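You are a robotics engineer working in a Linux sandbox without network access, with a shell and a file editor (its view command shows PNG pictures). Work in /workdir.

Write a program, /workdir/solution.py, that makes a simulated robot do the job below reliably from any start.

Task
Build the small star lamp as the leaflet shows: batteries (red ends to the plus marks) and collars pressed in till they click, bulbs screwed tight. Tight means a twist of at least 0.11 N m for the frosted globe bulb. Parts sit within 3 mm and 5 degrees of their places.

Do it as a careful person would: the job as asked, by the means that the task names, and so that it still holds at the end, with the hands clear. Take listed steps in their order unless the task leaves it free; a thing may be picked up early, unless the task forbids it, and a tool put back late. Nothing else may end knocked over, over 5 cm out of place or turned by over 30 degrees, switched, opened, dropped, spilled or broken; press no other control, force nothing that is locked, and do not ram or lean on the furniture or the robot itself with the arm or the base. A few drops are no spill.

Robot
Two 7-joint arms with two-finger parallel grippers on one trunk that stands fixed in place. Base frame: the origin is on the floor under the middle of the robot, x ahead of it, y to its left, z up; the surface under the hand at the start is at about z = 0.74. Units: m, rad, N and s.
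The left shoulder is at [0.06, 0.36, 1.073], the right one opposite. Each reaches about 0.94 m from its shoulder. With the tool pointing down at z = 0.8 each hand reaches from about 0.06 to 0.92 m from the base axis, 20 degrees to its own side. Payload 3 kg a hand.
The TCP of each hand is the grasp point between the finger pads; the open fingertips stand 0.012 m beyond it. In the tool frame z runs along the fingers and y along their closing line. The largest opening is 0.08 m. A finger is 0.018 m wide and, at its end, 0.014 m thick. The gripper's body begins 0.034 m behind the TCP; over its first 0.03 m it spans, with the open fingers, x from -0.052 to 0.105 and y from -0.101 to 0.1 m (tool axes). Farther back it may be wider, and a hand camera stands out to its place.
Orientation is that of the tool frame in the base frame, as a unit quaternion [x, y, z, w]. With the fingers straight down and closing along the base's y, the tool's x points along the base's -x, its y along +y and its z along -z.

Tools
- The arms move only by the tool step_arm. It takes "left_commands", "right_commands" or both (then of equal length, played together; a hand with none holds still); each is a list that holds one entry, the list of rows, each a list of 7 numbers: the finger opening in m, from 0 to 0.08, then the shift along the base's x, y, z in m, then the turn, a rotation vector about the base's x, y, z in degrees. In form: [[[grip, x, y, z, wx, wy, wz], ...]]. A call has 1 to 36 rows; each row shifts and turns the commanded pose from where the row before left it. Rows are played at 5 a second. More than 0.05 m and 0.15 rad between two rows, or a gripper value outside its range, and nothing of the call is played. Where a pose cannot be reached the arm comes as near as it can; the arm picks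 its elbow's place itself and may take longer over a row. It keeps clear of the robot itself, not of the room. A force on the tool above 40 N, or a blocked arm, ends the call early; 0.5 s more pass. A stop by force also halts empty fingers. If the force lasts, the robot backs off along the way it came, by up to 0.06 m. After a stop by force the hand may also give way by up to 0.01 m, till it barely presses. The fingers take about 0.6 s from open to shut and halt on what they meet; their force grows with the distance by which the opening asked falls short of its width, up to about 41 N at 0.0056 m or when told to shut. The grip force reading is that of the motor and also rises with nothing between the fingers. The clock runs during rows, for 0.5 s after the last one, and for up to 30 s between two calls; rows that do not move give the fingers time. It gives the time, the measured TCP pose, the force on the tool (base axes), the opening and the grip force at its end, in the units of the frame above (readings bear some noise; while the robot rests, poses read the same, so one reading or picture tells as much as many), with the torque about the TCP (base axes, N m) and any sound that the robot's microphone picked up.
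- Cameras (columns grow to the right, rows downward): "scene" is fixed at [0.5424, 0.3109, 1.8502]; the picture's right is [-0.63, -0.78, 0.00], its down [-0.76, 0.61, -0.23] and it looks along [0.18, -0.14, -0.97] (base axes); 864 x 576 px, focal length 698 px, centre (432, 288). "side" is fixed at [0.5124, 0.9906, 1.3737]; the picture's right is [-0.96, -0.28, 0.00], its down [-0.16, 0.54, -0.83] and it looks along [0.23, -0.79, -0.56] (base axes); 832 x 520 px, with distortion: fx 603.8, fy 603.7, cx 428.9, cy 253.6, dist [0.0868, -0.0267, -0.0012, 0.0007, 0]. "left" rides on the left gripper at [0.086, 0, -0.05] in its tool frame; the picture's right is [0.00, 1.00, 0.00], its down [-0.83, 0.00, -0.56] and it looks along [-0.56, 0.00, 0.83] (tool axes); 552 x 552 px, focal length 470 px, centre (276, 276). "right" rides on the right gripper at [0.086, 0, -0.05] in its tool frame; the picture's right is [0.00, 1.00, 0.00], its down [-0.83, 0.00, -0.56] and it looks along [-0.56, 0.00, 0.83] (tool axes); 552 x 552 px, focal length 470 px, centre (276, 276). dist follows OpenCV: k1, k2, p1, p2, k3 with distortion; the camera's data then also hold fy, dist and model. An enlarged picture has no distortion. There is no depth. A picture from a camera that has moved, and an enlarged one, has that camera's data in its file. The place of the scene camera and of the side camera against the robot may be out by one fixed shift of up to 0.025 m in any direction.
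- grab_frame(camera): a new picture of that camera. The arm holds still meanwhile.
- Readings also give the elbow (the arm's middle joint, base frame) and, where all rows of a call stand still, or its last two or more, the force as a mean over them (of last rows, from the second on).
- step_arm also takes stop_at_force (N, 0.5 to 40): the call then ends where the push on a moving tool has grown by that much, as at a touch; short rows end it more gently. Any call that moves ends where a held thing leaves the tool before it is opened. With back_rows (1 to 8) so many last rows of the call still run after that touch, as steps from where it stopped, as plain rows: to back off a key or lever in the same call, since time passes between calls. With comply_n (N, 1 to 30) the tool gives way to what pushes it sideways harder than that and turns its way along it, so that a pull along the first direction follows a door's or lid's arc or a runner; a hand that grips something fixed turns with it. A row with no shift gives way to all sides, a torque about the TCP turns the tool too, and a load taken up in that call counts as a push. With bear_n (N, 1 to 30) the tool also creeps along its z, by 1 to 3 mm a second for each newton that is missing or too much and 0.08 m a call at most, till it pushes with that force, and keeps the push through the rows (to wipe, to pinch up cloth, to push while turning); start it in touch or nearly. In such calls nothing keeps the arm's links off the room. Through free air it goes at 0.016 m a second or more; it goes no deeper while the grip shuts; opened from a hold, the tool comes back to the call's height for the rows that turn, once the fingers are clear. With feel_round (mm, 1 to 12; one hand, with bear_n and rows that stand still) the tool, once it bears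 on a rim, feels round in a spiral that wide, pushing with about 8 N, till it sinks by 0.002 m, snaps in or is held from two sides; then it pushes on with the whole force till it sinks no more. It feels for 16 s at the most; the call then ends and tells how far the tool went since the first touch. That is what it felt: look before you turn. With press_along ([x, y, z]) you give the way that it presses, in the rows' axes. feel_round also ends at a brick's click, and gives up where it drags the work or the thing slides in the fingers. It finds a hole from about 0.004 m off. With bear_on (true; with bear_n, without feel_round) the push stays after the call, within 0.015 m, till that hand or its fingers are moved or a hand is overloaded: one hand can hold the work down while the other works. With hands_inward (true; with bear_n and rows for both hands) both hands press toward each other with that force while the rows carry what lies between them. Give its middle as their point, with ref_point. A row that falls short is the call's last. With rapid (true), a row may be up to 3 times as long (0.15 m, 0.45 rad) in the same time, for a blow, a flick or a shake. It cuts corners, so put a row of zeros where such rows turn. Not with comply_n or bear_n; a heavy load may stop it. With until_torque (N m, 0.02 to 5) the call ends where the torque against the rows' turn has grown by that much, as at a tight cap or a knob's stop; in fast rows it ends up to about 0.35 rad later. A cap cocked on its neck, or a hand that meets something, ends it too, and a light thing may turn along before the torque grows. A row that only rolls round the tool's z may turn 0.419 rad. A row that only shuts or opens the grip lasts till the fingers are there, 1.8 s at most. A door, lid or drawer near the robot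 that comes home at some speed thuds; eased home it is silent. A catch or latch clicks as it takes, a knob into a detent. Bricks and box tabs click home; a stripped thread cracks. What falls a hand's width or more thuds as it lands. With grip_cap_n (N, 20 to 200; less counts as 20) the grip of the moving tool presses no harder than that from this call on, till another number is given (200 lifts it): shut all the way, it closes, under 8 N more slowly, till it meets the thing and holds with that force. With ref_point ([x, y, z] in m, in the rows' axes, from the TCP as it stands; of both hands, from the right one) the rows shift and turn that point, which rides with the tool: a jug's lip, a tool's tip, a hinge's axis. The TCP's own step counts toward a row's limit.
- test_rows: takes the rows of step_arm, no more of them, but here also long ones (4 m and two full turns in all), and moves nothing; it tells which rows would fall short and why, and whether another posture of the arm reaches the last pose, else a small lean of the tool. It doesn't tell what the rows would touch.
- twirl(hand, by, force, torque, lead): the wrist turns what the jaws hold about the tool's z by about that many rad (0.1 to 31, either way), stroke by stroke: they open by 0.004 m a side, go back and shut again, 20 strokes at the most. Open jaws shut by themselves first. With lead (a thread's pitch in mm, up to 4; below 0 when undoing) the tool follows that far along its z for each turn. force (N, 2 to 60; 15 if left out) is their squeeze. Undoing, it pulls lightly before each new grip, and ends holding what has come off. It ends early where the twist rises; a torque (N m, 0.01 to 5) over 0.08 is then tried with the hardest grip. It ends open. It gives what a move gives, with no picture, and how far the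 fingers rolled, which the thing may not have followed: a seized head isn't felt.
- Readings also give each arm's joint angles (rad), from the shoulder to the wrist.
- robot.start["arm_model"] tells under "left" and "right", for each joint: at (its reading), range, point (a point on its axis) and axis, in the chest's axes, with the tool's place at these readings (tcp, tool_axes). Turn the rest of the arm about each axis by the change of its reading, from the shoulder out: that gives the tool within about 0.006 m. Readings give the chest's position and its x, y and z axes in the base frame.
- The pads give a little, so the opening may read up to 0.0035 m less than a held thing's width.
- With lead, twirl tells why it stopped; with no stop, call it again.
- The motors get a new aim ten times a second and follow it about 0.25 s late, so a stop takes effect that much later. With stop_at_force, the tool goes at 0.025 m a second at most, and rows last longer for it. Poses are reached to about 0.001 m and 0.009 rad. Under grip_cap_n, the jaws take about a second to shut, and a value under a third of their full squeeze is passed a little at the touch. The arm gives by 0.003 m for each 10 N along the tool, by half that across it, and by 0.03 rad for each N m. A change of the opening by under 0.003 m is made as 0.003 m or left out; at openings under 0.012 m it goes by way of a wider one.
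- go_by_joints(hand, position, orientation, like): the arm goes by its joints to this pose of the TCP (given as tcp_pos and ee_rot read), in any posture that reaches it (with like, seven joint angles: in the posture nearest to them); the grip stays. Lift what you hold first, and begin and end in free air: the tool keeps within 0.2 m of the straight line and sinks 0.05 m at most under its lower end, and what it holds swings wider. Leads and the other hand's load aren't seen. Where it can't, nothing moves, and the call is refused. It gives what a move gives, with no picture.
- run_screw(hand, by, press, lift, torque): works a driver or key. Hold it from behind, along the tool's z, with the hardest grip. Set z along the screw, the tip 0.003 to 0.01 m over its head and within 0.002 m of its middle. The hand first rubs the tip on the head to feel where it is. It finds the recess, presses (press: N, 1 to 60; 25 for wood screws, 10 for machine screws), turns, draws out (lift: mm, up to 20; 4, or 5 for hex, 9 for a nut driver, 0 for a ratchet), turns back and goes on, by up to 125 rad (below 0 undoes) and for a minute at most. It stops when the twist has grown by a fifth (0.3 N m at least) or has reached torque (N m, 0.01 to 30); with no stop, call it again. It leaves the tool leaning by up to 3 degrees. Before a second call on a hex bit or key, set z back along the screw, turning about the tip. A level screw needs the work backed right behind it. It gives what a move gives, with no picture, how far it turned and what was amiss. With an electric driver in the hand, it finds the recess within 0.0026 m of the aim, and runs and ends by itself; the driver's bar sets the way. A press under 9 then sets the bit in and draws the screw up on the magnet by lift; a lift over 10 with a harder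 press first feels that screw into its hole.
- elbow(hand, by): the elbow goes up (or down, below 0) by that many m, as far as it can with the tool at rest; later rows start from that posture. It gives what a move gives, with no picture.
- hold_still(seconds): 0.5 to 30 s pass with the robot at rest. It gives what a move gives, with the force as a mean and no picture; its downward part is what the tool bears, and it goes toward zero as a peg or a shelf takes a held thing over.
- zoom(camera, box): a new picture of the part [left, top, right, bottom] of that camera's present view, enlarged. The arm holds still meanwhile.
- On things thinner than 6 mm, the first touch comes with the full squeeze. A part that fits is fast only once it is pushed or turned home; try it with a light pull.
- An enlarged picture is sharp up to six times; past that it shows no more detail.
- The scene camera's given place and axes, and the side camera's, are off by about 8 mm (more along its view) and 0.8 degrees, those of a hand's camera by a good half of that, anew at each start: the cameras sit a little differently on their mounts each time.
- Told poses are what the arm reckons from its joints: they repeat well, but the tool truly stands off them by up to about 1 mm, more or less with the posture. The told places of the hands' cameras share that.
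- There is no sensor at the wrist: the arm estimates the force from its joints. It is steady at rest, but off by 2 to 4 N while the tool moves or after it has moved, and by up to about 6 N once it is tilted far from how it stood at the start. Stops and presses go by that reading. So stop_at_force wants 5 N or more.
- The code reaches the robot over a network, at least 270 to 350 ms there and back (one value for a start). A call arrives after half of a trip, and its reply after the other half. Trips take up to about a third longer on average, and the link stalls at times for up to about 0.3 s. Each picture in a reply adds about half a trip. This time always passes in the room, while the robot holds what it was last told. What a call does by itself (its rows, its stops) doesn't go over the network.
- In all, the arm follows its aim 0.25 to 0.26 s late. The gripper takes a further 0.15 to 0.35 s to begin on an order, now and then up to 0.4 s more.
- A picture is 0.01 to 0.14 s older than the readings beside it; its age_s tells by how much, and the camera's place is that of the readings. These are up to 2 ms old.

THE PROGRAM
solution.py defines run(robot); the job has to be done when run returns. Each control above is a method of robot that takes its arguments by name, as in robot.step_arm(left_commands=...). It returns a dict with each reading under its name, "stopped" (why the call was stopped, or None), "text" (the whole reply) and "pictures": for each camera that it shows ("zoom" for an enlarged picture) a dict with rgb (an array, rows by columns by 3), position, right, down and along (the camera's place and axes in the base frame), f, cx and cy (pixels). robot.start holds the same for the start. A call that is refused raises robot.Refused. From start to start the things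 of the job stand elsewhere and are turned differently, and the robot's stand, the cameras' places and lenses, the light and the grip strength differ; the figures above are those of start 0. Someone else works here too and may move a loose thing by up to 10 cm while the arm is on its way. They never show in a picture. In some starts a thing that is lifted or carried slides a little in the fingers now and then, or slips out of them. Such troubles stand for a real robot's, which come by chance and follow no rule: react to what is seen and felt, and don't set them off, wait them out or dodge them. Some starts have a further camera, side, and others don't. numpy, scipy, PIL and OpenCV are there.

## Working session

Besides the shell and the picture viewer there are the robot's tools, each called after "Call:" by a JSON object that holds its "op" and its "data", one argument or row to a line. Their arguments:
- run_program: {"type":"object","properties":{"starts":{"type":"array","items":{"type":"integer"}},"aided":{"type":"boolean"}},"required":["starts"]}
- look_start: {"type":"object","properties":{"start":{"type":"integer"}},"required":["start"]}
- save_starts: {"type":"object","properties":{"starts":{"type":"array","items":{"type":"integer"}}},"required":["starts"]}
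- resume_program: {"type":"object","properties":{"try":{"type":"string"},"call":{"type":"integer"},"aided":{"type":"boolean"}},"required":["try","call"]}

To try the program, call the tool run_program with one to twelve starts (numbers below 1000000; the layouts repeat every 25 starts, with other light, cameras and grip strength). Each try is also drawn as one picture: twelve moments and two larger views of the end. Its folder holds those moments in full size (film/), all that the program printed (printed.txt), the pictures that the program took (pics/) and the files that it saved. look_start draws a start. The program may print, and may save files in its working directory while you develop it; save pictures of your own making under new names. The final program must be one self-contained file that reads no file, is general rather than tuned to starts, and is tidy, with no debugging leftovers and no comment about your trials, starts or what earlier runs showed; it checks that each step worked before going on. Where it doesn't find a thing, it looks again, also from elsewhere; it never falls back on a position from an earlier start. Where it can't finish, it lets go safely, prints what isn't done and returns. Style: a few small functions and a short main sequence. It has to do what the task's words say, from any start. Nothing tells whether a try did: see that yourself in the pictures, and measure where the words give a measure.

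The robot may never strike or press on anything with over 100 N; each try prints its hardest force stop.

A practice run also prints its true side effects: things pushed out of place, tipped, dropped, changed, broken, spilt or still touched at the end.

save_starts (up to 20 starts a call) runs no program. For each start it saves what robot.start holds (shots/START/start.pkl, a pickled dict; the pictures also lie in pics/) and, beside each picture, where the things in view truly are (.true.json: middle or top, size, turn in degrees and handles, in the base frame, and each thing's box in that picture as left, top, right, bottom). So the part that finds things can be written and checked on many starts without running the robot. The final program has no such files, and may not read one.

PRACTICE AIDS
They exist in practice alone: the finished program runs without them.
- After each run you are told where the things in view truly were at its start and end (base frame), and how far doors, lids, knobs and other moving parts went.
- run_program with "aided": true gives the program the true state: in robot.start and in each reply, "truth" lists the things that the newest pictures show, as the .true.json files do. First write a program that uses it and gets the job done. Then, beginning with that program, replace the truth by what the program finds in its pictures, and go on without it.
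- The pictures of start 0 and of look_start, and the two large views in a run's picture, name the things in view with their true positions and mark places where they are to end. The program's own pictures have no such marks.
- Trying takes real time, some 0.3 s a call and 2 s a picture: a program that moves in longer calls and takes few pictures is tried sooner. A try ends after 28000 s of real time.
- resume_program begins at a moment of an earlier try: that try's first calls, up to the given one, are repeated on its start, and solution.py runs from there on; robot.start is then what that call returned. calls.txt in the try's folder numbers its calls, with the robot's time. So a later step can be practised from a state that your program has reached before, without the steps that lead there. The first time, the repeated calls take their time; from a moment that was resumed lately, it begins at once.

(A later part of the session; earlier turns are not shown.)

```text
truly, at the end (base frame, m): black star pan middle [0.666, 0.143, 0.762], turned -98.0 degrees; copper star face middle [0.665, 0.142, 0.78], turned -98.0 degrees; blue battery middle [0.639, 0.147, 0.756], turned -98.0 degrees; blue battery middle [0.668, 0.143, 0.756], turned -98.0 degrees; brass collar middle [0.588, 0.11, 0.777], turned -52.0 degrees; brass collar middle [0.667, 0.072, 0.777], turned -89.0 degrees; brass collar middle [0.686, 0.211, 0.777], turned -46.0 degrees; brass collar middle [0.6, 0.196, 0.777], turned -70.0 degrees; brass collar middle [0.727, 0.135, 0.777], turned -57.0 degrees; frosted globe bulb middle [0.588, 0.11, 0.797], turned -76.0 degrees; frosted globe bulb middle [0.6, 0.196, 0.797], turned -67.0 degrees; frosted globe bulb middle [0.667, 0.072, 0.797], turned -74.0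 degrees; frosted globe bulb middle [0.686, 0.211, 0.797], turned -73.0 degrees; frosted globe bulb middle [0.727, 0.135, 0.797], turned -74.0 degrees; gingerbread fence middle [0.699, -0.397, 0.77], turned -90.0 degrees; flat-topped fir biscuit middle [0.749, -0.402, 0.785], turned -90.0 degrees
151.7 737.9] [0.0 0.0 0.6] q 0.91
[ 532.0 c306]     twist 8 tq 0.40 before [660.0 151.7 738.0] [0.0 0.0 0.6] q 0.91
[ 532.0 c307]     snug [654.7 144.7 738.6] [0.0 0.0 -5.9] q 0.91
[ 535.5 c310]   v87 lamp [653.5 144.0 740.0] [0.0 0.0 -6.0] q 0.89
[ 535.5 c310]   v87 bulb 2 height 69.43 off [ 0.1  0.9 69.4] q 0.68 truth [0.598, 0.194, 0.797] yaw -65.0 tilt 0
[ 535.5 c310] == tighten_bulb [3] wall 1381
[ 541.9 c312]   v88 lamp [653.5 144.5 740.3] [0.0 0.0 -6.0] q 1.00
[ 541.9 c312]   v88 bulb 3 height 77.83 off [-0.3 -0.9 77.8] q 1.00 truth [0.589, 0.107, 0.806] yaw -74.0 tilt 0
[ 549.0 c315]     twist 295 tq 0.12 before [589.0 106.5 817.8] [0.0 0.0 0.0] q 1.00
[ 560.0 c319]     twist 295 tq 0.05 before [589.0 106.5 817.8] [0.0 0.0 0.0] q 1.00
[ 570.3 c323]     twist 295 tq 0.08 before [589.0 106.5 817.8] [0.0 0.0 0.0] q 1.00
[ 582.5 c327]      l [0.3] [0.5888, 0.1076, 0.8062] f [-1.6, 0.3, 0.3] tq -0.16 op 0.0328 the torque grew by the amount asked; the commanded pose is now the measured one  
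[ 582.5 c327]     twist 185 tq -0.16 before [589.0 106.5 817.8] [0.0 0.0 0.0] q 1.00
[ 585.0 c329]     twist 8 tq 0.23 before [654.5 145.6 738.7] [0.0 0.0 -6.2] q 0.68
[ 586.8 c331]     twist 8 tq 0.81 before [653.9 144.9 739.9] [0.0 0.0 -6.3] q 0.73
[ 586.8 c332]     snug [654.5 145.4 738.9] [0.0 0.0 -6.3] q 0.71
[ 590.2 c335]   v92 lamp [653.3 145.0 740.1] [0.0 0.0 -6.5] q 0.94
[ 590.2 c335]   v92 bulb 3 height 69.33 off [ 0.4  0.6 69.3] q 0.78 truth [0.589, 0.108, 0.797] yaw -75.0 tilt 0
[ 590.2 c335] == tighten_bulb [4] wall 1524
[ 596.6 c337]   v93 lamp [653.1 145.0 741.8] [0.0 0.0 -6.6] q 0.95
[ 596.6 c337]   v93 bulb 4 height 77.93 off [ 0.  -0.5 77.9] q 1.00 truth [0.668, 0.072, 0.806] yaw -72.0 tilt 0
[ 603.5 c340]     twist 295 tq 0.09 before [667.8 71.7 817.9] [0.0 0.0 0.0] q 1.00
[ 616.4 c344]     twist 295 tq 0.02 before [667.8 71.7 817.9] [0.0 0.0 0.0] q 1.00
[ 627.6 c348]     twist 295 tq 0.13 before [667.8 71.7 817.9] [0.0 0.0 0.0] q 1.00
[ 638.0 c352]     twist 185 tq 0.19 before [667.8 71.7 817.9] [0.0 0.0 0.0] q 1.00
[ 639.8 c354]     twist 8 tq 0.19 before [654.8 145.1 738.1] [0.0 0.0 -6.5] q 0.88
[ 641.5 c356]     twist 8 tq 0.65 before [654.9 145.2 738.1] [0.0 0.0 -6.5] q 0.88
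[ 641.5 c357]     snug [655.7 145.9 738.1] [0.0 0.0 -7.8] q 0.88
[ 645.2 c360]   v97 lamp [654.3 145.3 740.1] [0.0 0.0 -8.1] q 1.00
[ 645.2 c360]   v97 bulb 4 height 69.69 off [ 0.3  0.8 69.7] q 0.78 truth [0.667, 0.072, 0.797] yaw -74.0 tilt 0
[ 652.0 c362] end wall 1678

start 7: the program ran to its end; ended at 173 s after 107 calls; force stops 0; side effects: none; picture: runs/025_start7/film.png
truly, at the start (base frame, m): black star pan middle [0.734, 0.158, 0.762], turned -86.0 degrees; copper star face middle [0.782, 0.459, 0.753], turned -96.0 degrees; blue battery middle [0.59, -0.063, 0.753], turned -76.0 degrees; blue battery middle [0.63, -0.052, 0.753], turned -75.0 degrees; brass collar middle [0.688, -0.039, 0.747], turned -85.0 degrees; brass collar middle [0.718, -0.135, 0.747], turned -97.0 degrees; brass collar middle [0.706, -0.247, 0.747], turned -85.0 degrees; brass collar middle [0.626, -0.135, 0.747], turned -68.0 degrees; brass collar middle [0.634, -0.245, 0.747], turned -65.0 degrees; frosted globe bulb middle [0.865, -0.089, 0.773], turned -88.0 degrees; frosted globe bulb middle [0.868, -0.157, 0.773], turned -88.0 degrees; frosted globe bulb middle [0.871, -0.225, 0.773], turned -88.0 degrees; frosted globe bulb middle [0.803, -0.126, 0.773], turned -88.0 degrees; frosted globe bulb middle [0.805, -0.194, 0.773], turned -88.0 degrees; battery rest middle [0.61, -0.057, 0.744], turned -76.0 degrees; gingerbread fence middle [0.699, -0.397, 0.77], turned -90.0 degrees
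truly, at the end (base frame, m): black star pan middle [0.735, 0.158, 0.762], turned -87.0 degrees; copper star face middle [0.782, 0.459, 0.753], turned -96.0 degrees; blue battery middle [0.707, 0.156, 0.756], turned -86.0 degrees; blue battery middle [0.737, 0.158, 0.756], turned -86.0 degrees; brass collar middle [0.688, -0.039, 0.747], turned -85.0 degrees; brass collar middle [0.718, -0.135, 0.747], turned -97.0 degrees; brass collar middle [0.706, -0.247, 0.747], turned -85.0 degrees; brass collar middle [0.626, -0.135, 0.747], turned -68.0 degrees; brass collar middle [0.634, -0.245, 0.747], turned -65.0 degrees; frosted globe bulb middle [0.865, -0.089, 0.773], turned -88.0 degrees; frosted globe bulb middle [0.868, -0.157, 0.773], turned -88.0 degrees; frosted globe bulb middle [0.871, -0.225, 0.773], turned -88.0 degrees; frosted globe bulb middle [0.803, -0.126, 0.773], turned -88.0 degrees; frosted globe bulb middle [0.805, -0.194, 0.773], turned -88.0 degrees; gingerbread fence middle [0.699, -0.397, 0.77], turned -90.0 degrees; flat-topped fir biscuit middle [0.749, -0.402, 0.785], turned -90.0 degrees
 [0.6964, -0.0711, 1.0074] f [0.3, 1.6, 1.1] tq 0.28 op 0.017   ['left hand out of reach, approached as far as the arm can: row 1 (row 1: the arm would meet the other arm; short by 0.033']
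[ 132.7 c81]      l [] [0.6964, -0.0711, 1.0075] f [0.4, 1.6, 1.0] tq 0.28 op 0.017   ['left hand out of reach, approached as far as the arm can: row 1 (row 1: the arm would meet the other arm; short by 0.033']
[ 132.7 c81] !!!! setback the left hand can't reach [ 0.647 -0.156  1.007]
lay_face: the left hand can't reach [ 0.647 -0.156  1.007]
[ 137.7 c84]   v28 lamp [721.5 158.8 738.1] [0.0 0.0 3.5] q 0.98
[ 141.2 c86]   v29 sight face []
[ 142.8 c88]   v30 sight face []
[ 145.0 c90]   v31 sight face []
[ 147.4 c91]      l [] [0.6989, -0.0694, 1.0079] f [0.0, 0.9, 1.1] tq 0.2 op 0.017   ['left hand out of reach, approached as far as the arm can: row 5 (row 5: the arm would meet the other arm; short by 0.023']
[ 148.4 c92]      l [] [0.6987, -0.0693, 1.0076] f [0.3, 1.6, 0.9] tq 0.16 op 0.017   ['left hand out of reach, approached as far as the arm can: row 1 (row 1: the arm would meet the other arm; short by 0.034']
[ 149.4 c93]      l [] [0.6987, -0.0693, 1.0076] f [0.2, 1.7, 0.9] tq 0.16 op 0.017   ['left hand out of reach, approached as far as the arm can: row 1 (row 1: the arm would meet the other arm; short by 0.034']
[ 149.4 c93] !!!! setback the left hand can't reach [ 0.647 -0.156  1.007]
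lay_face: the left hand can't reach [ 0.647 -0.156  1.007]
[ 154.2 c96]   v32 lamp [721.7 158.6 738.4] [0.0 0.0 3.5] q 0.99
[ 157.8 c98]   v33 sight face []
[ 159.3 c100]   v34 sight face []
[ 161.8 c102]   v35 sight face []
[ 164.3 c103]      l [] [0.6967, -0.0719, 1.0083] f [-0.7, 0.9, 2.1] tq 0.21 op 0.017   ['left hand out of reach, approached as far as the arm can: row 5 (row 5: the arm would meet the other arm; short by 0.02 ']
[ 165.3 c104]      l [] [0.6965, -0.072, 1.0084] f [0.1, 0.9, 1.4] tq 0.16 op 0.017   ['left hand out of reach, approached as far as the arm can: row 1 (row 1: the arm would meet the other arm; short by 0.033']
[ 166.3 c105]      l [] [0.6965, -0.072, 1.0083] f [0.1, 0.9, 1.4] tq 0.16 op 0.017   ['left hand out of reach, approached as far as the arm can: row 1 (row 1: the arm would meet the other arm; short by 0.033']
[ 166.3 c105] !!!! setback the left hand can't reach [ 0.647 -0.156  1.007]
lay_face: the left hand can't reach [ 0.647 -0.156  1.007]
[ 166.3 c105] !!!! setback lay_face failed
Not finished: lay_face failed
[ 173.3 c107] end wall 361

start 8: the program ran to its end; ended at 691 s after 380 calls; force stops 0; side effects: none; picture: runs/025_start8/film.png
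truly, at the start (base frame, m): black star pan middle [0.72, 0.132, 0.762], turned -89.0 degrees; copper star face middle [0.764, 0.486, 0.753], turned -120.0 degrees; blue battery middle [0.623, -0.058, 0.753], turned -92.0 degrees; blue battery middle [0.664, -0.059, 0.753], turned -91.0 degrees; brass collar middle [0.724, -0.08, 0.747], turned -80.0 degrees; brass collar middle [0.744, -0.141, 0.747], turned -87.0 degrees; brass collar middle [0.758, -0.225, 0.747], turned -88.0 degrees; brass collar middle [0.64, -0.15, 0.747], turned -118.0 degrees; brass collar middle [0.696, -0.248, 0.747], turned -102.0 degrees; frosted globe bulb middle [0.884, -0.097, 0.773], turned -81.0 degrees; frosted globe bulb middle [0.894, -0.164, 0.773], turned -81.0 degrees; frosted globe bulb middle [0.904, -0.232, 0.773], turned -81.0 degrees; frosted globe bulb middle [0.825, -0.14, 0.773], turned -81.0 degrees; frosted globe bulb middle [0.835, -0.207, 0.773], turned -81.0 degrees; gingerbread fence middle [0.699, -0.397, 0.77], turned -90.0 degrees; flat-topped fir biscuit middle [0.749, -0.402, 0.785], turned -90.0 degrees
truly, at the end (base frame, m): black star pan middle [0.662, 0.138, 0.762], turned -92.0 degrees; copper star face middle [0.653, 0.128, 0.78], turned -164.0 degrees; blue battery middle [0.635, 0.139, 0.756], turned -92.0 degrees; blue battery middle [0.664, 0.138, 0.756], turned -92.0 degrees; brass collar middle [0.588, 0.098, 0.777], turned -67.0 degrees; brass collar middle [0.669, 0.068, 0.777], turned -75.0 degrees; brass collar middle [0.723, 0.136, 0.777], turned -75.0 degrees; brass collar middle [0.591, 0.185, 0.777], turned -98.0 degrees; brass collar middle [0.675, 0.208, 0.777], turned -76.0 degrees; frosted globe bulb middle [0.588, 0.098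, 0.797], turned -66.0 degrees; frosted globe bulb middle [0.591, 0.185, 0.797], turned -57.0 degrees; frosted globe bulb middle [0.669, 0.068, 0.797], turned -62.0 degrees; frosted globe bulb middle [0.675, 0.208, 0.797], turned -62.0 degrees; frosted globe bulb middle [0.723, 0.136, 0.797], turned -63.0 degrees; gingerbread fence middle [0.699, -0.397, 0.77], turned -90.0 degrees; flat-topped fir biscuit middle [0.749, -0.402, 0.785], turned -90.0 degrees
 commanded pose is now the measured one  
[ 569.8 c320]     twist 185 tq 0.16 before [588.8 182.2 817.4] [0.0 0.0 0.0] q 1.00
[ 571.5 c322]     twist 8 tq 0.28 before [651.3 141.0 736.7] [0.0 0.0 -0.3] q 0.91
[ 573.3 c324]     twist 8 tq 0.61 before [651.2 141.1 736.7] [0.0 0.0 -0.2] q 0.91
[ 573.3 c325]     snug [651.2 141.1 736.7] [0.0 0.0 -0.3] q 0.91
[ 577.2 c328]   v91 lamp [647.8 139.2 740.0] [0.0 0.0 -0.2] q 0.80
[ 577.2 c328]   v91 bulb 2 height 68.52 off [ 0.1  0.4 68.5] q 0.82 truth [0.588, 0.183, 0.797] yaw -55.0 tilt 0
[ 577.2 c328] == tighten_bulb [3] wall 1549
[ 583.7 c330]   v92 lamp [647.9 139.5 740.2] [0.0 0.0 -0.2] q 1.00
[ 583.7 c330]   v92 bulb 3 height 77.1 off [-0.3 -0.6 77.1] q 1.00 truth [0.588, 0.096, 0.806] yaw -64.0 tilt 0
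[ 590.9 c333]     twist 295 tq 0.00 before [587.5 95.4 817.1] [0.0 0.0 0.0] q 1.00
[ 601.6 c337]     twist 295 tq -0.08 before [587.5 95.4 817.1] [0.0 0.0 0.0] q 1.00
[ 614.7 c341]     twist 295 tq 0.09 before [587.5 95.4 817.1] [0.0 0.0 0.0] q 1.00
[ 624.6 c345]     twist 185 tq 0.23 before [587.5 95.4 817.1] [0.0 0.0 0.0] q 1.00
[ 626.5 c347]     twist 8 tq 0.25 before [649.9 140.2 738.0] [0.0 0.0 -0.4] q 0.73
[ 628.2 c349]     twist 8 tq 0.57 before [650.0 140.3 737.9] [0.0 0.0 -0.4] q 0.73
[ 628.2 c350]     snug [652.0 140.4 737.7] [0.0 0.0 -2.0] q 0.76
[ 632.0 c353]   v96 lamp [649.0 139.6 740.1] [0.0 0.0 -1.9] q 1.00
[ 632.0 c353]   v96 bulb 3 height 69.05 off [ 0.4  0.4 69.1] q 0.86 truth [0.588, 0.098, 0.797] yaw -66.0 tilt 0
[ 632.0 c353] == tighten_bulb [4] wall 1701
[ 638.6 c355]   v97 lamp [648.9 139.1 741.2] [0.0 0.0 -2.0] q 0.95
[ 638.6 c355]   v97 bulb 4 height 77.21 off [ 0.1 -0.2 77.2] q 1.00 truth [0.67, 0.068, 0.806] yaw -63.0 tilt 0
[ 645.8 c358]     twist 295 tq 0.05 before [669.4 67.5 817.2] [0.0 0.0 0.0] q 1.00
[ 656.6 c362]     twist 295 tq 0.15 before [669.4 67.5 817.2] [0.0 0.0 0.0] q 1.00
[ 668.1 c366]     twist 295 tq 0.10 before [669.4 67.5 817.2] [0.0 0.0 0.0] q 1.00
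[ 677.7 c370]     twist 185 tq 0.12 before [669.4 67.5 817.2] [0.0 0.0 0.0] q 1.00
[ 679.5 c372]     twist 8 tq 0.23 before [652.4 140.3 736.9] [0.0 0.0 -2.1] q 0.88
[ 681.3 c374]     twist 8 tq 0.64 before [652.3 140.2 737.0] [0.0 0.0 -2.1] q 0.89
[ 681.3 c375]     snug [652.2 140.2 737.0] [0.0 0.0 -2.1] q 0.89
[ 684.6 c378]   v101 lamp [648.6 138.6 740.1] [0.0 0.0 -2.1] q 0.57
[ 684.6 c378]   v101 bulb 4 height 69.17 off [ 0.3  0.6 69.2] q 0.82 truth [0.669, 0.068, 0.797] yaw -62.0 tilt 0
[ 690.9 c380] end wall 1846

start 9: the program ran to its end; ended at 669 s after 396 calls; force stops 0; side effects: none; picture: runs/025_start9/film.png
truly, at the start (base frame, m): black star pan middle [0.78, 0.143, 0.762], turned -85.0 degrees; copper star face middle [0.719, 0.462, 0.753], turned -86.0 degrees; blue battery middle [0.617, -0.054, 0.753], turned -93.0 degrees; blue battery middle [0.658, -0.056, 0.753], turned -93.0 degrees; brass collar middle [0.724, -0.059, 0.747], turned -72.0 degrees; brass collar middle [0.712, -0.125, 0.747], turned -102.0 degrees; brass collar middle [0.707, -0.218, 0.747], turned -87.0 degrees; brass collar middle [0.635, -0.125, 0.747], turned -93.0 degrees; brass collar middle [0.638, -0.197, 0.747], turned -71.0 degrees; frosted globe bulb middle [0.867, -0.067, 0.773], turned -84.0 degrees; frosted globe bulb middle [0.874, -0.134, 0.773], turned -84.0 degrees; frosted globe bulb middle [0.882, -0.202, 0.773], turned -84.0 degrees; frosted globe bulb middle [0.807, -0.107, 0.773], turned -84.0 degrees; frosted globe bulb middle [0.814, -0.175, 0.773], turned -84.0 degrees; gingerbread fence middle [0.699, -0.397, 0.77], turned -90.0 degrees; battery rest middle [0.637, -0.055, 0.744], turned -93.0 degrees
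truly, at the end (base frame, m): black star pan middle [0.671, 0.142, 0.762], turned -118.0 degrees; copper star face middle [0.658, 0.137, 0.779], turned 170.0 degrees; blue battery middle [0.647, 0.155, 0.756], turned -118.0 degrees; blue battery middle [0.673, 0.141, 0.756], turned -118.0 degrees; brass collar middle [0.587, 0.138, 0.777], turned -96.0 degrees; brass collar middle [0.628, 0.215, 0.777], turned -116.0 degrees; brass collar middle [0.714, 0.199, 0.777], turned -89.0 degrees; brass collar middle [0.647, 0.075, 0.777], turned -114.0 degrees; brass collar middle [0.725, 0.113, 0.777], turned -82.0 degrees; frosted globe bulb middle [0.587, 0.138, 0.797], turned -98.0 degrees; frosted globe bulb middle [0.628, 0.215, 0.797], turned -87.0 degrees; frosted globe bulb middle [0.647, 0.075, 0.797], turned -94.0 degrees; frosted globe bulb middle [0.714, 0.199, 0.797], turned -93.0 degrees; frosted globe bulb middle [0.725, 0.113, 0.797], turned -94.0 degrees; gingerbread fence middle [0.699, -0.397, 0.77], turned -90.0 degrees; flat-topped fir biscuit middle [0.749, -0.402, 0.785], turned -90.0 degrees
twist 8 tq 0.55 before [647.9 157.3 738.8] [0.0 0.0 -15.7] q 0.73
[ 584.5 c342]     snug [651.5 149.5 738.6] [0.0 0.0 -22.4] q 0.65
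[ 588.0 c345]   v96 lamp [652.7 147.8 740.1] [0.0 0.0 -22.7] q 0.90
[ 588.0 c345]   v96 bulb 3 height 69.21 off [ 0.5  0.5 69.2] q 0.72 truth [0.581, 0.131, 0.797] yaw -92.0 tilt 0
[ 588.0 c345] == tighten_bulb [4] wall 1564
[ 594.4 c347]   v97 lamp [652.6 147.9 741.7] [0.0 0.0 -22.7] q 0.87
[ 594.4 c347]   v97 bulb 4 height 77.48 off [-0.  -0.2 77.5] q 1.00 truth [0.647, 0.074, 0.806] yaw -88.0 tilt 0
[ 602.2 c350]     twist 295 tq 0.15 before [646.5 73.7 817.5] [0.0 0.0 0.0] q 1.00
[ 614.0 c354]     twist 295 tq -0.03 before [646.5 73.7 817.5] [0.0 0.0 0.0] q 1.00
[ 624.4 c358]     twist 295 tq 0.04 before [646.5 73.7 817.5] [0.0 0.0 0.0] q 1.00
[ 634.1 c362]      l [0.3] [0.6468, 0.0742, 0.8072] f [0.3, 0.7, 0.6] tq -0.03 op 0.0329 the torque grew by the amount asked; the commanded pose is now the measured one  
[ 634.1 c362]     twist 185 tq -0.03 before [646.5 73.7 817.5] [0.0 0.0 0.0] q 1.00
[ 635.8 c364]     twist 8 tq 0.04 before [651.4 149.8 738.1] [0.0 0.0 -22.6] q 0.71
[ 637.6 c366]     twist 8 tq -0.04 before [651.3 149.9 738.3] [0.0 0.0 -22.5] q 0.69
[ 639.3 c368]     twist 8 tq -0.08 before [651.3 149.8 738.2] [0.0 0.0 -22.5] q 0.70
[ 641.1 c370]     twist 8 tq 0.02 before [651.6 150.1 737.8] [0.0 0.0 -22.6] q 0.70
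[ 642.8 c372]     twist 8 tq 0.03 before [651.9 150.3 737.4] [0.0 0.0 -22.6] q 0.76
[ 644.5 c374]     twist 8 tq 0.05 before [651.8 150.2 737.5] [0.0 0.0 -22.6] q 0.76
[ 646.3 c376]     twist 8 tq -0.11 before [651.6 149.7 737.9] [0.0 0.0 -22.6] q 0.86
[ 648.0 c378]     twist 8 tq 0.07 before [651.5 149.6 738.1] [0.0 0.0 -22.7] q 0.87
[ 649.8 c380]     twist 8 tq 0.00 before [651.5 149.6 738.1] [0.0 0.0 -22.7] q 0.84
[ 651.5 c382]     twist 8 tq -0.03 before [651.4 149.6 738.3] [0.0 0.0 -22.7] q 0.83
[ 653.2 c384]     twist 8 tq 0.19 before [651.0 149.4 738.7] [0.0 0.0 -22.6] q 0.75
[ 655.0 c386]     twist 8 tq 0.16 before [651.1 149.4 738.6] [0.0 0.0 -22.7] q 0.72
[ 656.8 c388]     twist 8 tq 0.23 before [651.1 149.4 738.6] [0.0 0.0 -22.7] q 0.73
[ 658.5 c390]     twist 8 tq 0.51 before [651.1 149.4 738.6] [0.0 0.0 -22.6] q 0.70
[ 658.5 c391]     snug [659.0 149.6 738.6] [0.0 0.0 -28.1] q 0.75
[ 661.8 c394]   v113 lamp [659.9 148.3 740.4] [0.0 0.0 -28.5] q 0.88
[ 661.8 c394]   v113 bulb 4 height 69.48 off [ 0.4  0.6 69.5] q 0.72 truth [0.647, 0.075, 0.797] yaw -94.0 tilt 0
[ 668.6 c396] end wall 1797

start 10: the program ran to its end; ended at 856 s after 579 calls; force stops 0; side effects: none; picture: runs/025_start10/film.png
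truly, at the start (base frame, m): black star pan middle [0.724, 0.132, 0.762], turned -93.0 degrees; copper star face middle [0.774, 0.464, 0.753], turned -102.0 degrees; blue battery middle [0.605, -0.051, 0.753], turned -98.0 degrees; blue battery middle [0.646, -0.056, 0.753], turned -97.0 degrees; brass collar middle [0.706, -0.045, 0.747], turned -89.0 degrees; brass collar middle [0.721, -0.1, 0.747], turned -86.0 degrees; brass collar middle [0.725, -0.153, 0.747], turned -111.0 degrees; brass collar middle [0.611, -0.142, 0.747], turned -52.0 degrees; brass collar middle [0.707, -0.237, 0.747], turned -69.0 degrees; frosted globe bulb middle [0.863, -0.058, 0.773], turned -83.0 degrees; frosted globe bulb middle [0.872, -0.125, 0.773], turned -83.0 degrees; frosted globe bulb middle [0.88, -0.193, 0.773], turned -83.0 degrees; frosted globe bulb middle [0.804, -0.099, 0.773], turned -83.0 degrees; frosted globe bulb middle [0.812, -0.167, 0.773], turned -83.0 degrees; gingerbread fence middle [0.699, -0.397, 0.77], turned -90.0 degrees; flat-topped fir biscuit middle [0.749, -0.402, 0.785], turned -90.0 degrees
truly, at the end (base frame, m): black star pan middle [0.691, 0.135, 0.762], turned -123.0 degrees; copper star face middle [0.677, 0.132, 0.78], turned 165.0 degrees; blue battery middle [0.668, 0.151, 0.756], turned -123.0 degrees; blue battery middle [0.693, 0.135, 0.756], turned -123.0 degrees; brass collar middle [0.607, 0.139, 0.777], turned -111.0 degrees; brass collar middle [0.661, 0.071, 0.777], turned -126.0 degrees; brass collar middle [0.742, 0.102, 0.777], turned -132.0 degrees; brass collar middle [0.655, 0.212, 0.777], turned -62.0 degrees; brass collar middle [0.738, 0.189, 0.777], turned -73.0 degrees; frosted globe bulb middle [0.607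, 0.139, 0.797], turned -100.0 degrees; frosted globe bulb middle [0.661, 0.071, 0.797], turned -102.0 degrees; frosted globe bulb middle [0.655, 0.212, 0.797], turned -87.0 degrees; frosted globe bulb middle [0.742, 0.102, 0.797], turned -103.0 degrees; frosted globe bulb middle [0.738, 0.189, 0.797], turned -92.0 degrees; gingerbread fence middle [0.699, -0.397, 0.77], turned -90.0 degrees; flat-topped fir biscuit middle [0.749, -0.402, 0.785], turned -90.0 degrees
 tq 0.21 before [650.6 144.2 738.7] [0.0 0.0 -9.5] q 0.85
[ 771.5 c526]     twist 8 tq 0.06 before [650.5 144.2 738.8] [0.0 0.0 -9.5] q 0.85
[ 773.2 c528]     twist 8 tq 0.04 before [650.7 144.4 738.9] [0.0 0.0 -9.4] q 0.87
[ 775.0 c530]     twist 8 tq 0.03 before [650.6 144.5 738.7] [0.0 0.0 -9.5] q 0.90
[ 776.7 c532]     twist 8 tq 0.25 before [650.6 144.5 738.8] [0.0 0.0 -9.5] q 0.90
[ 778.5 c534]     twist 8 tq 0.14 before [651.2 145.0 738.7] [0.0 0.0 -9.2] q 0.88
[ 780.2 c536]     twist 8 tq 0.12 before [651.0 144.9 738.7] [0.0 0.0 -9.3] q 0.88
[ 782.0 c538]     twist 8 tq 0.13 before [651.2 145.0 738.7] [0.0 0.0 -9.2] q 0.88
[ 783.7 c540]     twist 8 tq -0.12 before [651.1 144.9 738.9] [0.0 0.0 -9.2] q 0.90
[ 785.5 c542]     twist 8 tq 0.04 before [651.1 144.9 738.9] [0.0 0.0 -9.3] q 0.88
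[ 787.2 c544]     twist 8 tq 0.18 before [650.9 144.5 739.0] [0.0 0.0 -9.3] q 0.83
[ 787.2 c545]     snug [650.5 144.4 739.9] [0.0 0.0 -9.2] q 0.83
[ 791.6 c548]   v196 lamp [649.8 144.8 740.1] [0.0 0.0 -8.9] q 1.00
[ 791.6 c548]   v196 bulb 4 height 76.04 off [-0.   0.4 76. ] q 0.90 truth [0.662, 0.071, 0.804] yaw 112.0 tilt 0
[ 791.6 c548] !!!! setback the bulb is not tight yet
tighten_bulb: the bulb is not tight yet
[ 797.3 c550]   v197 lamp [649.9 144.6 741.5] [0.0 0.0 -8.9] q 0.86
[ 797.3 c550]   v197 bulb 4 height 76.3 off [ 0.  -0.5 76.3] q 1.00 truth [0.662, 0.071, 0.804] yaw 112.0 tilt 0
[ 806.6 c553]     twist 295 tq 0.16 before [661.6 70.9 816.3] [0.0 0.0 0.0] q 1.00
[ 816.8 c557]     twist 295 tq 0.10 before [661.6 70.9 816.3] [0.0 0.0 0.0] q 1.00
[ 828.4 c561]     twist 295 tq 0.13 before [661.6 70.9 816.3] [0.0 0.0 0.0] q 1.00
[ 836.9 c565]      l [0.3] [0.6621, 0.0714, 0.8071] f [-2.5, -0.5, -0.2] tq 0.05 op 0.0328 the torque grew by the amount asked; the commanded pose is now the measured one  
[ 836.9 c565]     twist 185 tq 0.05 before [661.6 70.9 816.3] [0.0 0.0 0.0] q 1.00
[ 838.7 c567]     twist 8 tq 0.33 before [672.5 143.6 738.7] [0.0 0.0 -26.1] q 0.40
[ 840.5 c569]     twist 8 tq 0.37 before [672.5 143.8 738.6] [0.0 0.0 -26.1] q 0.43
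[ 842.2 c571]     twist 8 tq 0.60 before [672.5 143.9 738.6] [0.0 0.0 -26.2] q 0.42
[ 842.2 c572]     snug [650.7 155.1 740.0] [0.0 0.0 -15.4] q 0.16
[ 845.8 c575]   v202 lamp [655.2 156.2 740.0] [0.0 0.0 -16.1] q 0.12
[ 849.7 c577]   v203 sight pan [[681.2, 143.1, 739.5]]
[ 849.7 c577]   v202 bulb 4 height 69.06 off [-1.5 -0.6 69.1] q 0.97 truth [0.661, 0.071, 0.797] yaw -102.0 tilt 0
[ 855.7 c579] end wall 2361

start 11: the program ran to its end; ended at 657 s after 364 calls; force stops 0; side effects: none; picture: runs/025_start11/film.png
truly, at the start (base frame, m): black star pan middle [0.799, 0.136, 0.762], turned -83.0 degrees; copper star face middle [0.747, 0.466, 0.753], turned -112.0 degrees; blue battery middle [0.607, -0.053, 0.753], turned -117.0 degrees; blue battery middle [0.644, -0.072, 0.753], turned -117.0 degrees; brass collar middle [0.621, 0.059, 0.747], turned -111.0 degrees; brass collar middle [0.74, -0.126, 0.747], turned -98.0 degrees; brass collar middle [0.747, -0.233, 0.747], turned -111.0 degrees; brass collar middle [0.67, -0.145, 0.747], turned -75.0 degrees; brass collar middle [0.744, -0.072, 0.747], turned -122.0 degrees; frosted globe bulb middle [0.89, -0.111, 0.773], turned -86.0 degrees; frosted globe bulb middle [0.895, -0.179, 0.773], turned -86.0 degrees; frosted globe bulb middle [0.9, -0.247, 0.773], turned -86.0 degrees; frosted globe bulb middle [0.828, -0.15, 0.773], turned -86.0 degrees; frosted globe bulb middle [0.833, -0.217, 0.773], turned -86.0 degrees; gingerbread fence middle [0.699, -0.397, 0.77], turned -90.0 degrees; flat-topped fir biscuit middle [0.749, -0.402, 0.785], turned -90.0 degrees
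truly, at the end (base frame, m): black star pan middle [0.678, 0.132, 0.762], turned -101.0 degrees; copper star face middle [0.666, 0.122, 0.779], turned -173.0 degrees; blue battery middle [0.651, 0.137, 0.756], turned -101.0 degrees; brass collar middle [0.598, 0.103, 0.777], turned -127.0 degrees; brass collar middle [0.701, 0.199, 0.777], turned -90.0 degrees; brass collar middle [0.738, 0.12, 0.777], turned -101.0 degrees; brass collar middle [0.675, 0.061, 0.777], turned -76.0 degrees; brass collar middle [0.615, 0.188, 0.777], turned -134.0 degrees; frosted globe bulb middle [0.598, 0.103, 0.797], turned -78.0 degrees; frosted globe bulb middle [0.615, 0.188, 0.797], turned -68.0 degrees; frosted globe bulb middle [0.675, 0.061, 0.797], turned -75.0 degrees; frosted globe bulb middle [0.701, 0.199, 0.797], turned -74.0 degrees; frosted globe bulb middle [0.738, 0.12, 0.797], turned -77.0 degrees; gingerbread fence middle [0.699, -0.397, 0.77], turned -90.0 degrees; flat-topped fir biscuit middle [0.749, -0.402, 0.785], turned -90.0 degrees; gingerbread man middle [0.699, -0.5, 0.785], turned -90.0 degrees
662.3 145.9 737.1] [0.0 0.0 3.7] q 0.92
[ 537.4 c308]     twist 8 tq 0.51 before [662.4 145.9 737.1] [0.0 0.0 3.7] q 0.92
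[ 537.4 c309]     snug [659.2 140.7 737.5] [0.0 0.0 -0.8] q 0.96
[ 540.8 c312]   v88 lamp [657.0 140.0 740.1] [0.0 0.0 -0.8] q 0.81
[ 540.8 c312]   v88 bulb 2 height 69.37 off [ 0.1  0.7 69.4] q 0.82 truth [0.598, 0.185, 0.797] yaw -58.0 tilt 0
[ 540.8 c312] == tighten_bulb [3] wall 1345
[ 547.3 c314]   v89 lamp [656.9 140.7 740.7] [0.0 0.0 -0.8] q 0.98
[ 547.3 c314]   v89 bulb 3 height 77.97 off [-0.5 -1.  78. ] q 0.99 truth [0.596, 0.098, 0.806] yaw -68.0 tilt 0
[ 555.0 c317]     twist 295 tq 0.14 before [595.8 96.9 818.0] [0.0 0.0 0.0] q 0.99
[ 565.8 c321]     twist 295 tq 0.27 before [595.8 96.9 818.0] [0.0 0.0 0.0] q 0.99
[ 576.5 c325]     twist 295 tq 0.08 before [595.8 96.9 818.0] [0.0 0.0 0.0] q 0.99
[ 586.8 c329]     twist 185 tq 0.25 before [595.8 96.9 818.0] [0.0 0.0 0.0] q 0.99
[ 588.5 c331]     twist 8 tq 0.48 before [658.5 141.0 738.2] [0.0 0.0 -0.7] q 0.73
[ 590.3 c333]     twist 8 tq 0.35 before [658.8 141.1 738.4] [0.0 0.0 -1.0] q 0.73
[ 590.3 c334]     snug [665.2 133.2 738.3] [0.0 0.0 -8.6] q 0.61
[ 594.0 c337]   v93 lamp [663.2 133.8 740.0] [0.0 0.0 -8.5] q 0.85
[ 594.0 c337]   v93 bulb 3 height 69.19 off [ 0.3  0.4 69.2] q 0.90 truth [0.598, 0.1, 0.797] yaw -76.0 tilt 0
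[ 594.0 c337] == tighten_bulb [4] wall 1484
[ 600.5 c339]   v94 lamp [663.2 133.6 741.2] [0.0 0.0 -8.6] q 0.88
[ 600.5 c339]   v94 bulb 4 height 78.08 off [-0.2 -0.9 78.1] q 1.00 truth [0.675, 0.061, 0.806] yaw -72.0 tilt 0
[ 610.4 c342]     twist 295 tq 0.30 before [675.2 59.5 818.1] [0.0 0.0 0.0] q 1.00
[ 622.7 c346]     twist 295 tq 0.13 before [675.2 59.5 818.1] [0.0 0.0 0.0] q 1.00
[ 633.0 c350]     twist 295 tq 0.06 before [675.2 59.5 818.1] [0.0 0.0 0.0] q 1.00
[ 643.3 c354]      l [0.3] [0.6752, 0.0599, 0.8066] f [-2.2, -0.8, 1.1] tq 0.37 op 0.033 the torque grew by the amount asked; the commanded pose is now the measured one  
[ 643.3 c354]     twist 185 tq 0.37 before [675.2 59.5 818.1] [0.0 0.0 0.0] q 1.00
[ 645.0 c356]     twist 8 tq 0.41 before [665.9 133.9 737.4] [0.0 0.0 -8.4] q 0.88
[ 646.8 c358]     twist 8 tq 0.74 before [665.8 133.8 737.6] [0.0 0.0 -8.4] q 0.88
[ 646.8 c359]     snug [668.1 134.4 737.5] [0.0 0.0 -10.7] q 0.87
[ 650.8 c362]   v98 lamp [665.2 133.4 740.1] [0.0 0.0 -10.9] q 1.00
[ 650.8 c362]   v98 bulb 4 height 69.26 off [ 0.2  0.5 69.3] q 0.82 truth [0.675, 0.061, 0.797] yaw -75.0 tilt 0
[ 657.0 c364] end wall 1644

start 12: the program ran to its end; ended at 768 s after 476 calls; force stops 0; side effects: none; picture: runs/025_start12/film.png
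truly, at the start (base frame, m): black star pan middle [0.742, 0.131, 0.762], turned -85.0 degrees; copper star face middle [0.763, 0.455, 0.753], turned -70.0 degrees; blue battery middle [0.603, -0.057, 0.753], turned -97.0 degrees; blue battery middle [0.644, -0.062, 0.753], turned -97.0 degrees; brass collar middle [0.742, -0.052, 0.747], turned -69.0 degrees; brass collar middle [0.722, -0.131, 0.747], turned -92.0 degrees; brass collar middle [0.732, -0.217, 0.747], turned -70.0 degrees; brass collar middle [0.592, -0.132, 0.747], turned -62.0 degrees; brass collar middle [0.612, -0.242, 0.747], turned -105.0 degrees; frosted globe bulb middle [0.894, -0.116, 0.773], turned -100.0 degrees; frosted globe bulb middle [0.882, -0.183, 0.773], turned -100.0 degrees; frosted globe bulb middle [0.871, -0.25, 0.773], turned -100.0 degrees; frosted globe bulb middle [0.825, -0.139, 0.773], turned -100.0 degrees; frosted globe bulb middle [0.813, -0.206, 0.773], turned -100.0 degrees; gingerbread fence middle [0.699, -0.397, 0.77], turned -90.0 degrees; battery rest middle [0.623, -0.059, 0.744], turned -97.0 degrees
truly, at the end (base frame, m): black star pan middle [0.669, 0.156, 0.762], turned -106.0 degrees; copper star face middle [0.657, 0.148, 0.78], turned -178.0 degrees; blue battery middle [0.643, 0.164, 0.756], turned -106.0 degrees; blue battery middle [0.671, 0.156, 0.756], turned -106.0 degrees; brass collar middle [0.587, 0.135, 0.777], turned -81.0 degrees; brass collar middle [0.612, 0.218, 0.777], turned -91.0 degrees; brass collar middle [0.699, 0.221, 0.777], turned -59.0 degrees; brass collar middle [0.66, 0.086, 0.777], turned -74.0 degrees; brass collar middle [0.728, 0.139, 0.777], turned -100.0 degrees; frosted globe bulb middle [0.587, 0.135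, 0.797], turned -99.0 degrees; frosted globe bulb middle [0.612, 0.218, 0.797], turned -88.0 degrees; frosted globe bulb middle [0.66, 0.086, 0.797], turned -94.0 degrees; frosted globe bulb middle [0.699, 0.221, 0.797], turned -94.0 degrees; frosted globe bulb middle [0.728, 0.139, 0.797], turned -96.0 degrees; gingerbread fence middle [0.699, -0.397, 0.77], turned -90.0 degrees; flat-topped fir biscuit middle [0.749, -0.402, 0.785], turned -90.0 degrees
 measured one  
[ 645.7 c416]     twist 185 tq 0.14 before [604.6 211.7 817.6] [0.0 0.0 0.0] q 0.99
[ 647.5 c418]     twist 8 tq 0.03 before [657.0 160.5 738.1] [0.0 0.0 -10.1] q 0.86
[ 649.5 c420]     twist 8 tq 0.64 before [657.0 160.6 738.1] [0.0 0.0 -10.1] q 0.82
[ 649.5 c421]     snug [655.4 159.4 738.3] [0.0 0.0 -12.6] q 0.84
[ 653.1 c424]   v143 lamp [654.0 158.4 739.9] [0.0 0.0 -12.7] q 0.91
[ 653.1 c424]   v143 bulb 2 height 68.96 off [ 0.1  0.6 69. ] q 0.67 truth [0.605, 0.214, 0.797] yaw -85.0 tilt 0
[ 653.1 c424] == tighten_bulb [3] wall 1789
[ 659.6 c426]   v144 lamp [653.7 158.8 740.4] [0.0 0.0 -12.7] q 1.00
[ 659.6 c426]   v144 bulb 3 height 77.67 off [-0.5 -0.9 77.7] q 1.00 truth [0.585, 0.129, 0.806] yaw -95.0 tilt 0
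[ 667.9 c429]     twist 295 tq 0.09 before [585.1 128.5 817.7] [0.0 0.0 0.0] q 1.00
[ 679.3 c433]     twist 295 tq 0.14 before [585.1 128.5 817.7] [0.0 0.0 0.0] q 1.00
[ 690.6 c437]     twist 295 tq -0.07 before [585.1 128.5 817.7] [0.0 0.0 0.0] q 1.00
[ 700.6 c441]     twist 185 tq 0.04 before [585.1 128.5 817.7] [0.0 0.0 0.0] q 1.00
[ 702.5 c443]     twist 8 tq 0.10 before [655.7 159.2 738.7] [0.0 0.0 -12.8] q 0.68
[ 704.3 c445]     twist 8 tq 0.77 before [655.7 159.1 738.8] [0.0 0.0 -12.8] q 0.72
[ 704.3 c446]     snug [656.0 159.0 739.0] [0.0 0.0 -13.3] q 0.69
[ 708.0 c449]   v148 lamp [654.3 159.1 740.0] [0.0 0.0 -13.3] q 0.94
[ 708.0 c449]   v148 bulb 3 height 68.96 off [ 0.3  0.2 69. ] q 0.82 truth [0.586, 0.13, 0.797] yaw -96.0 tilt 0
[ 708.0 c449] == tighten_bulb [4] wall 1931
[ 714.5 c451]   v149 lamp [654.0 158.4 741.4] [0.0 0.0 -13.3] q 0.85
[ 714.5 c451]   v149 bulb 4 height 77.74 off [-0.1 -0.8 77.7] q 1.00 truth [0.66, 0.085, 0.806] yaw -92.0 tilt 0
[ 722.4 c454]     twist 295 tq 0.29 before [660.0 83.7 817.7] [0.0 0.0 0.0] q 1.00
[ 734.4 c458]     twist 295 tq -0.11 before [660.0 83.7 817.7] [0.0 0.0 0.0] q 1.00
[ 744.5 c462]     twist 295 tq 0.02 before [660.0 83.7 817.7] [0.0 0.0 0.0] q 1.00
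[ 754.1 c466]     twist 185 tq 0.13 before [660.0 83.7 817.7] [0.0 0.0 0.0] q 1.00
[ 755.9 c468]     twist 8 tq 0.21 before [656.1 159.3 738.7] [0.0 0.0 -13.3] q 0.75
[ 757.8 c470]     twist 8 tq 0.83 before [656.2 159.3 738.6] [0.0 0.0 -13.3] q 0.73
[ 757.8 c471]     snug [659.0 161.1 738.5] [0.0 0.0 -15.7] q 0.72
[ 761.9 c474]   v153 lamp [657.0 160.3 740.0] [0.0 0.0 -16.0] q 1.00
[ 761.9 c474]   v153 bulb 4 height 68.76 off [ 0.1  0.3 68.8] q 0.78 truth [0.66, 0.086, 0.797] yaw -94.0 tilt 0
[ 768.1 c476] end wall 2072

start 13: the program ran to its end; ended at 680 s after 365 calls; force stops 0; side effects: none; picture: runs/025_start13/film.png
truly, at the start (base frame, m): black star pan middle [0.716, 0.124, 0.762], turned -90.0 degrees; copper star face middle [0.757, 0.464, 0.753], turned -97.0 degrees; blue battery middle [0.6, -0.067, 0.753], turned -72.0 degrees; blue battery middle [0.639, -0.054, 0.753], turned -72.0 degrees; brass collar middle [0.722, -0.075, 0.747], turned -104.0 degrees; brass collar middle [0.747, -0.134, 0.747], turned -89.0 degrees; brass collar middle [0.734, -0.248, 0.747], turned -81.0 degrees; brass collar middle [0.657, -0.142, 0.747], turned -66.0 degrees; brass collar middle [0.646, -0.238, 0.747], turned -120.0 degrees; frosted globe bulb middle [0.882, -0.079, 0.773], turned -87.0 degrees; frosted globe bulb middle [0.885, -0.147, 0.773], turned -87.0 degrees; frosted globe bulb middle [0.889, -0.215, 0.773], turned -87.0 degrees; frosted globe bulb middle [0.82, -0.117, 0.773], turned -87.0 degrees; frosted globe bulb middle [0.823, -0.184, 0.773], turned -87.0 degrees; gingerbread fence middle [0.699, -0.397, 0.77], turned -90.0 degrees; flat-topped fir biscuit middle [0.749, -0.402, 0.785], turned -90.0 degrees
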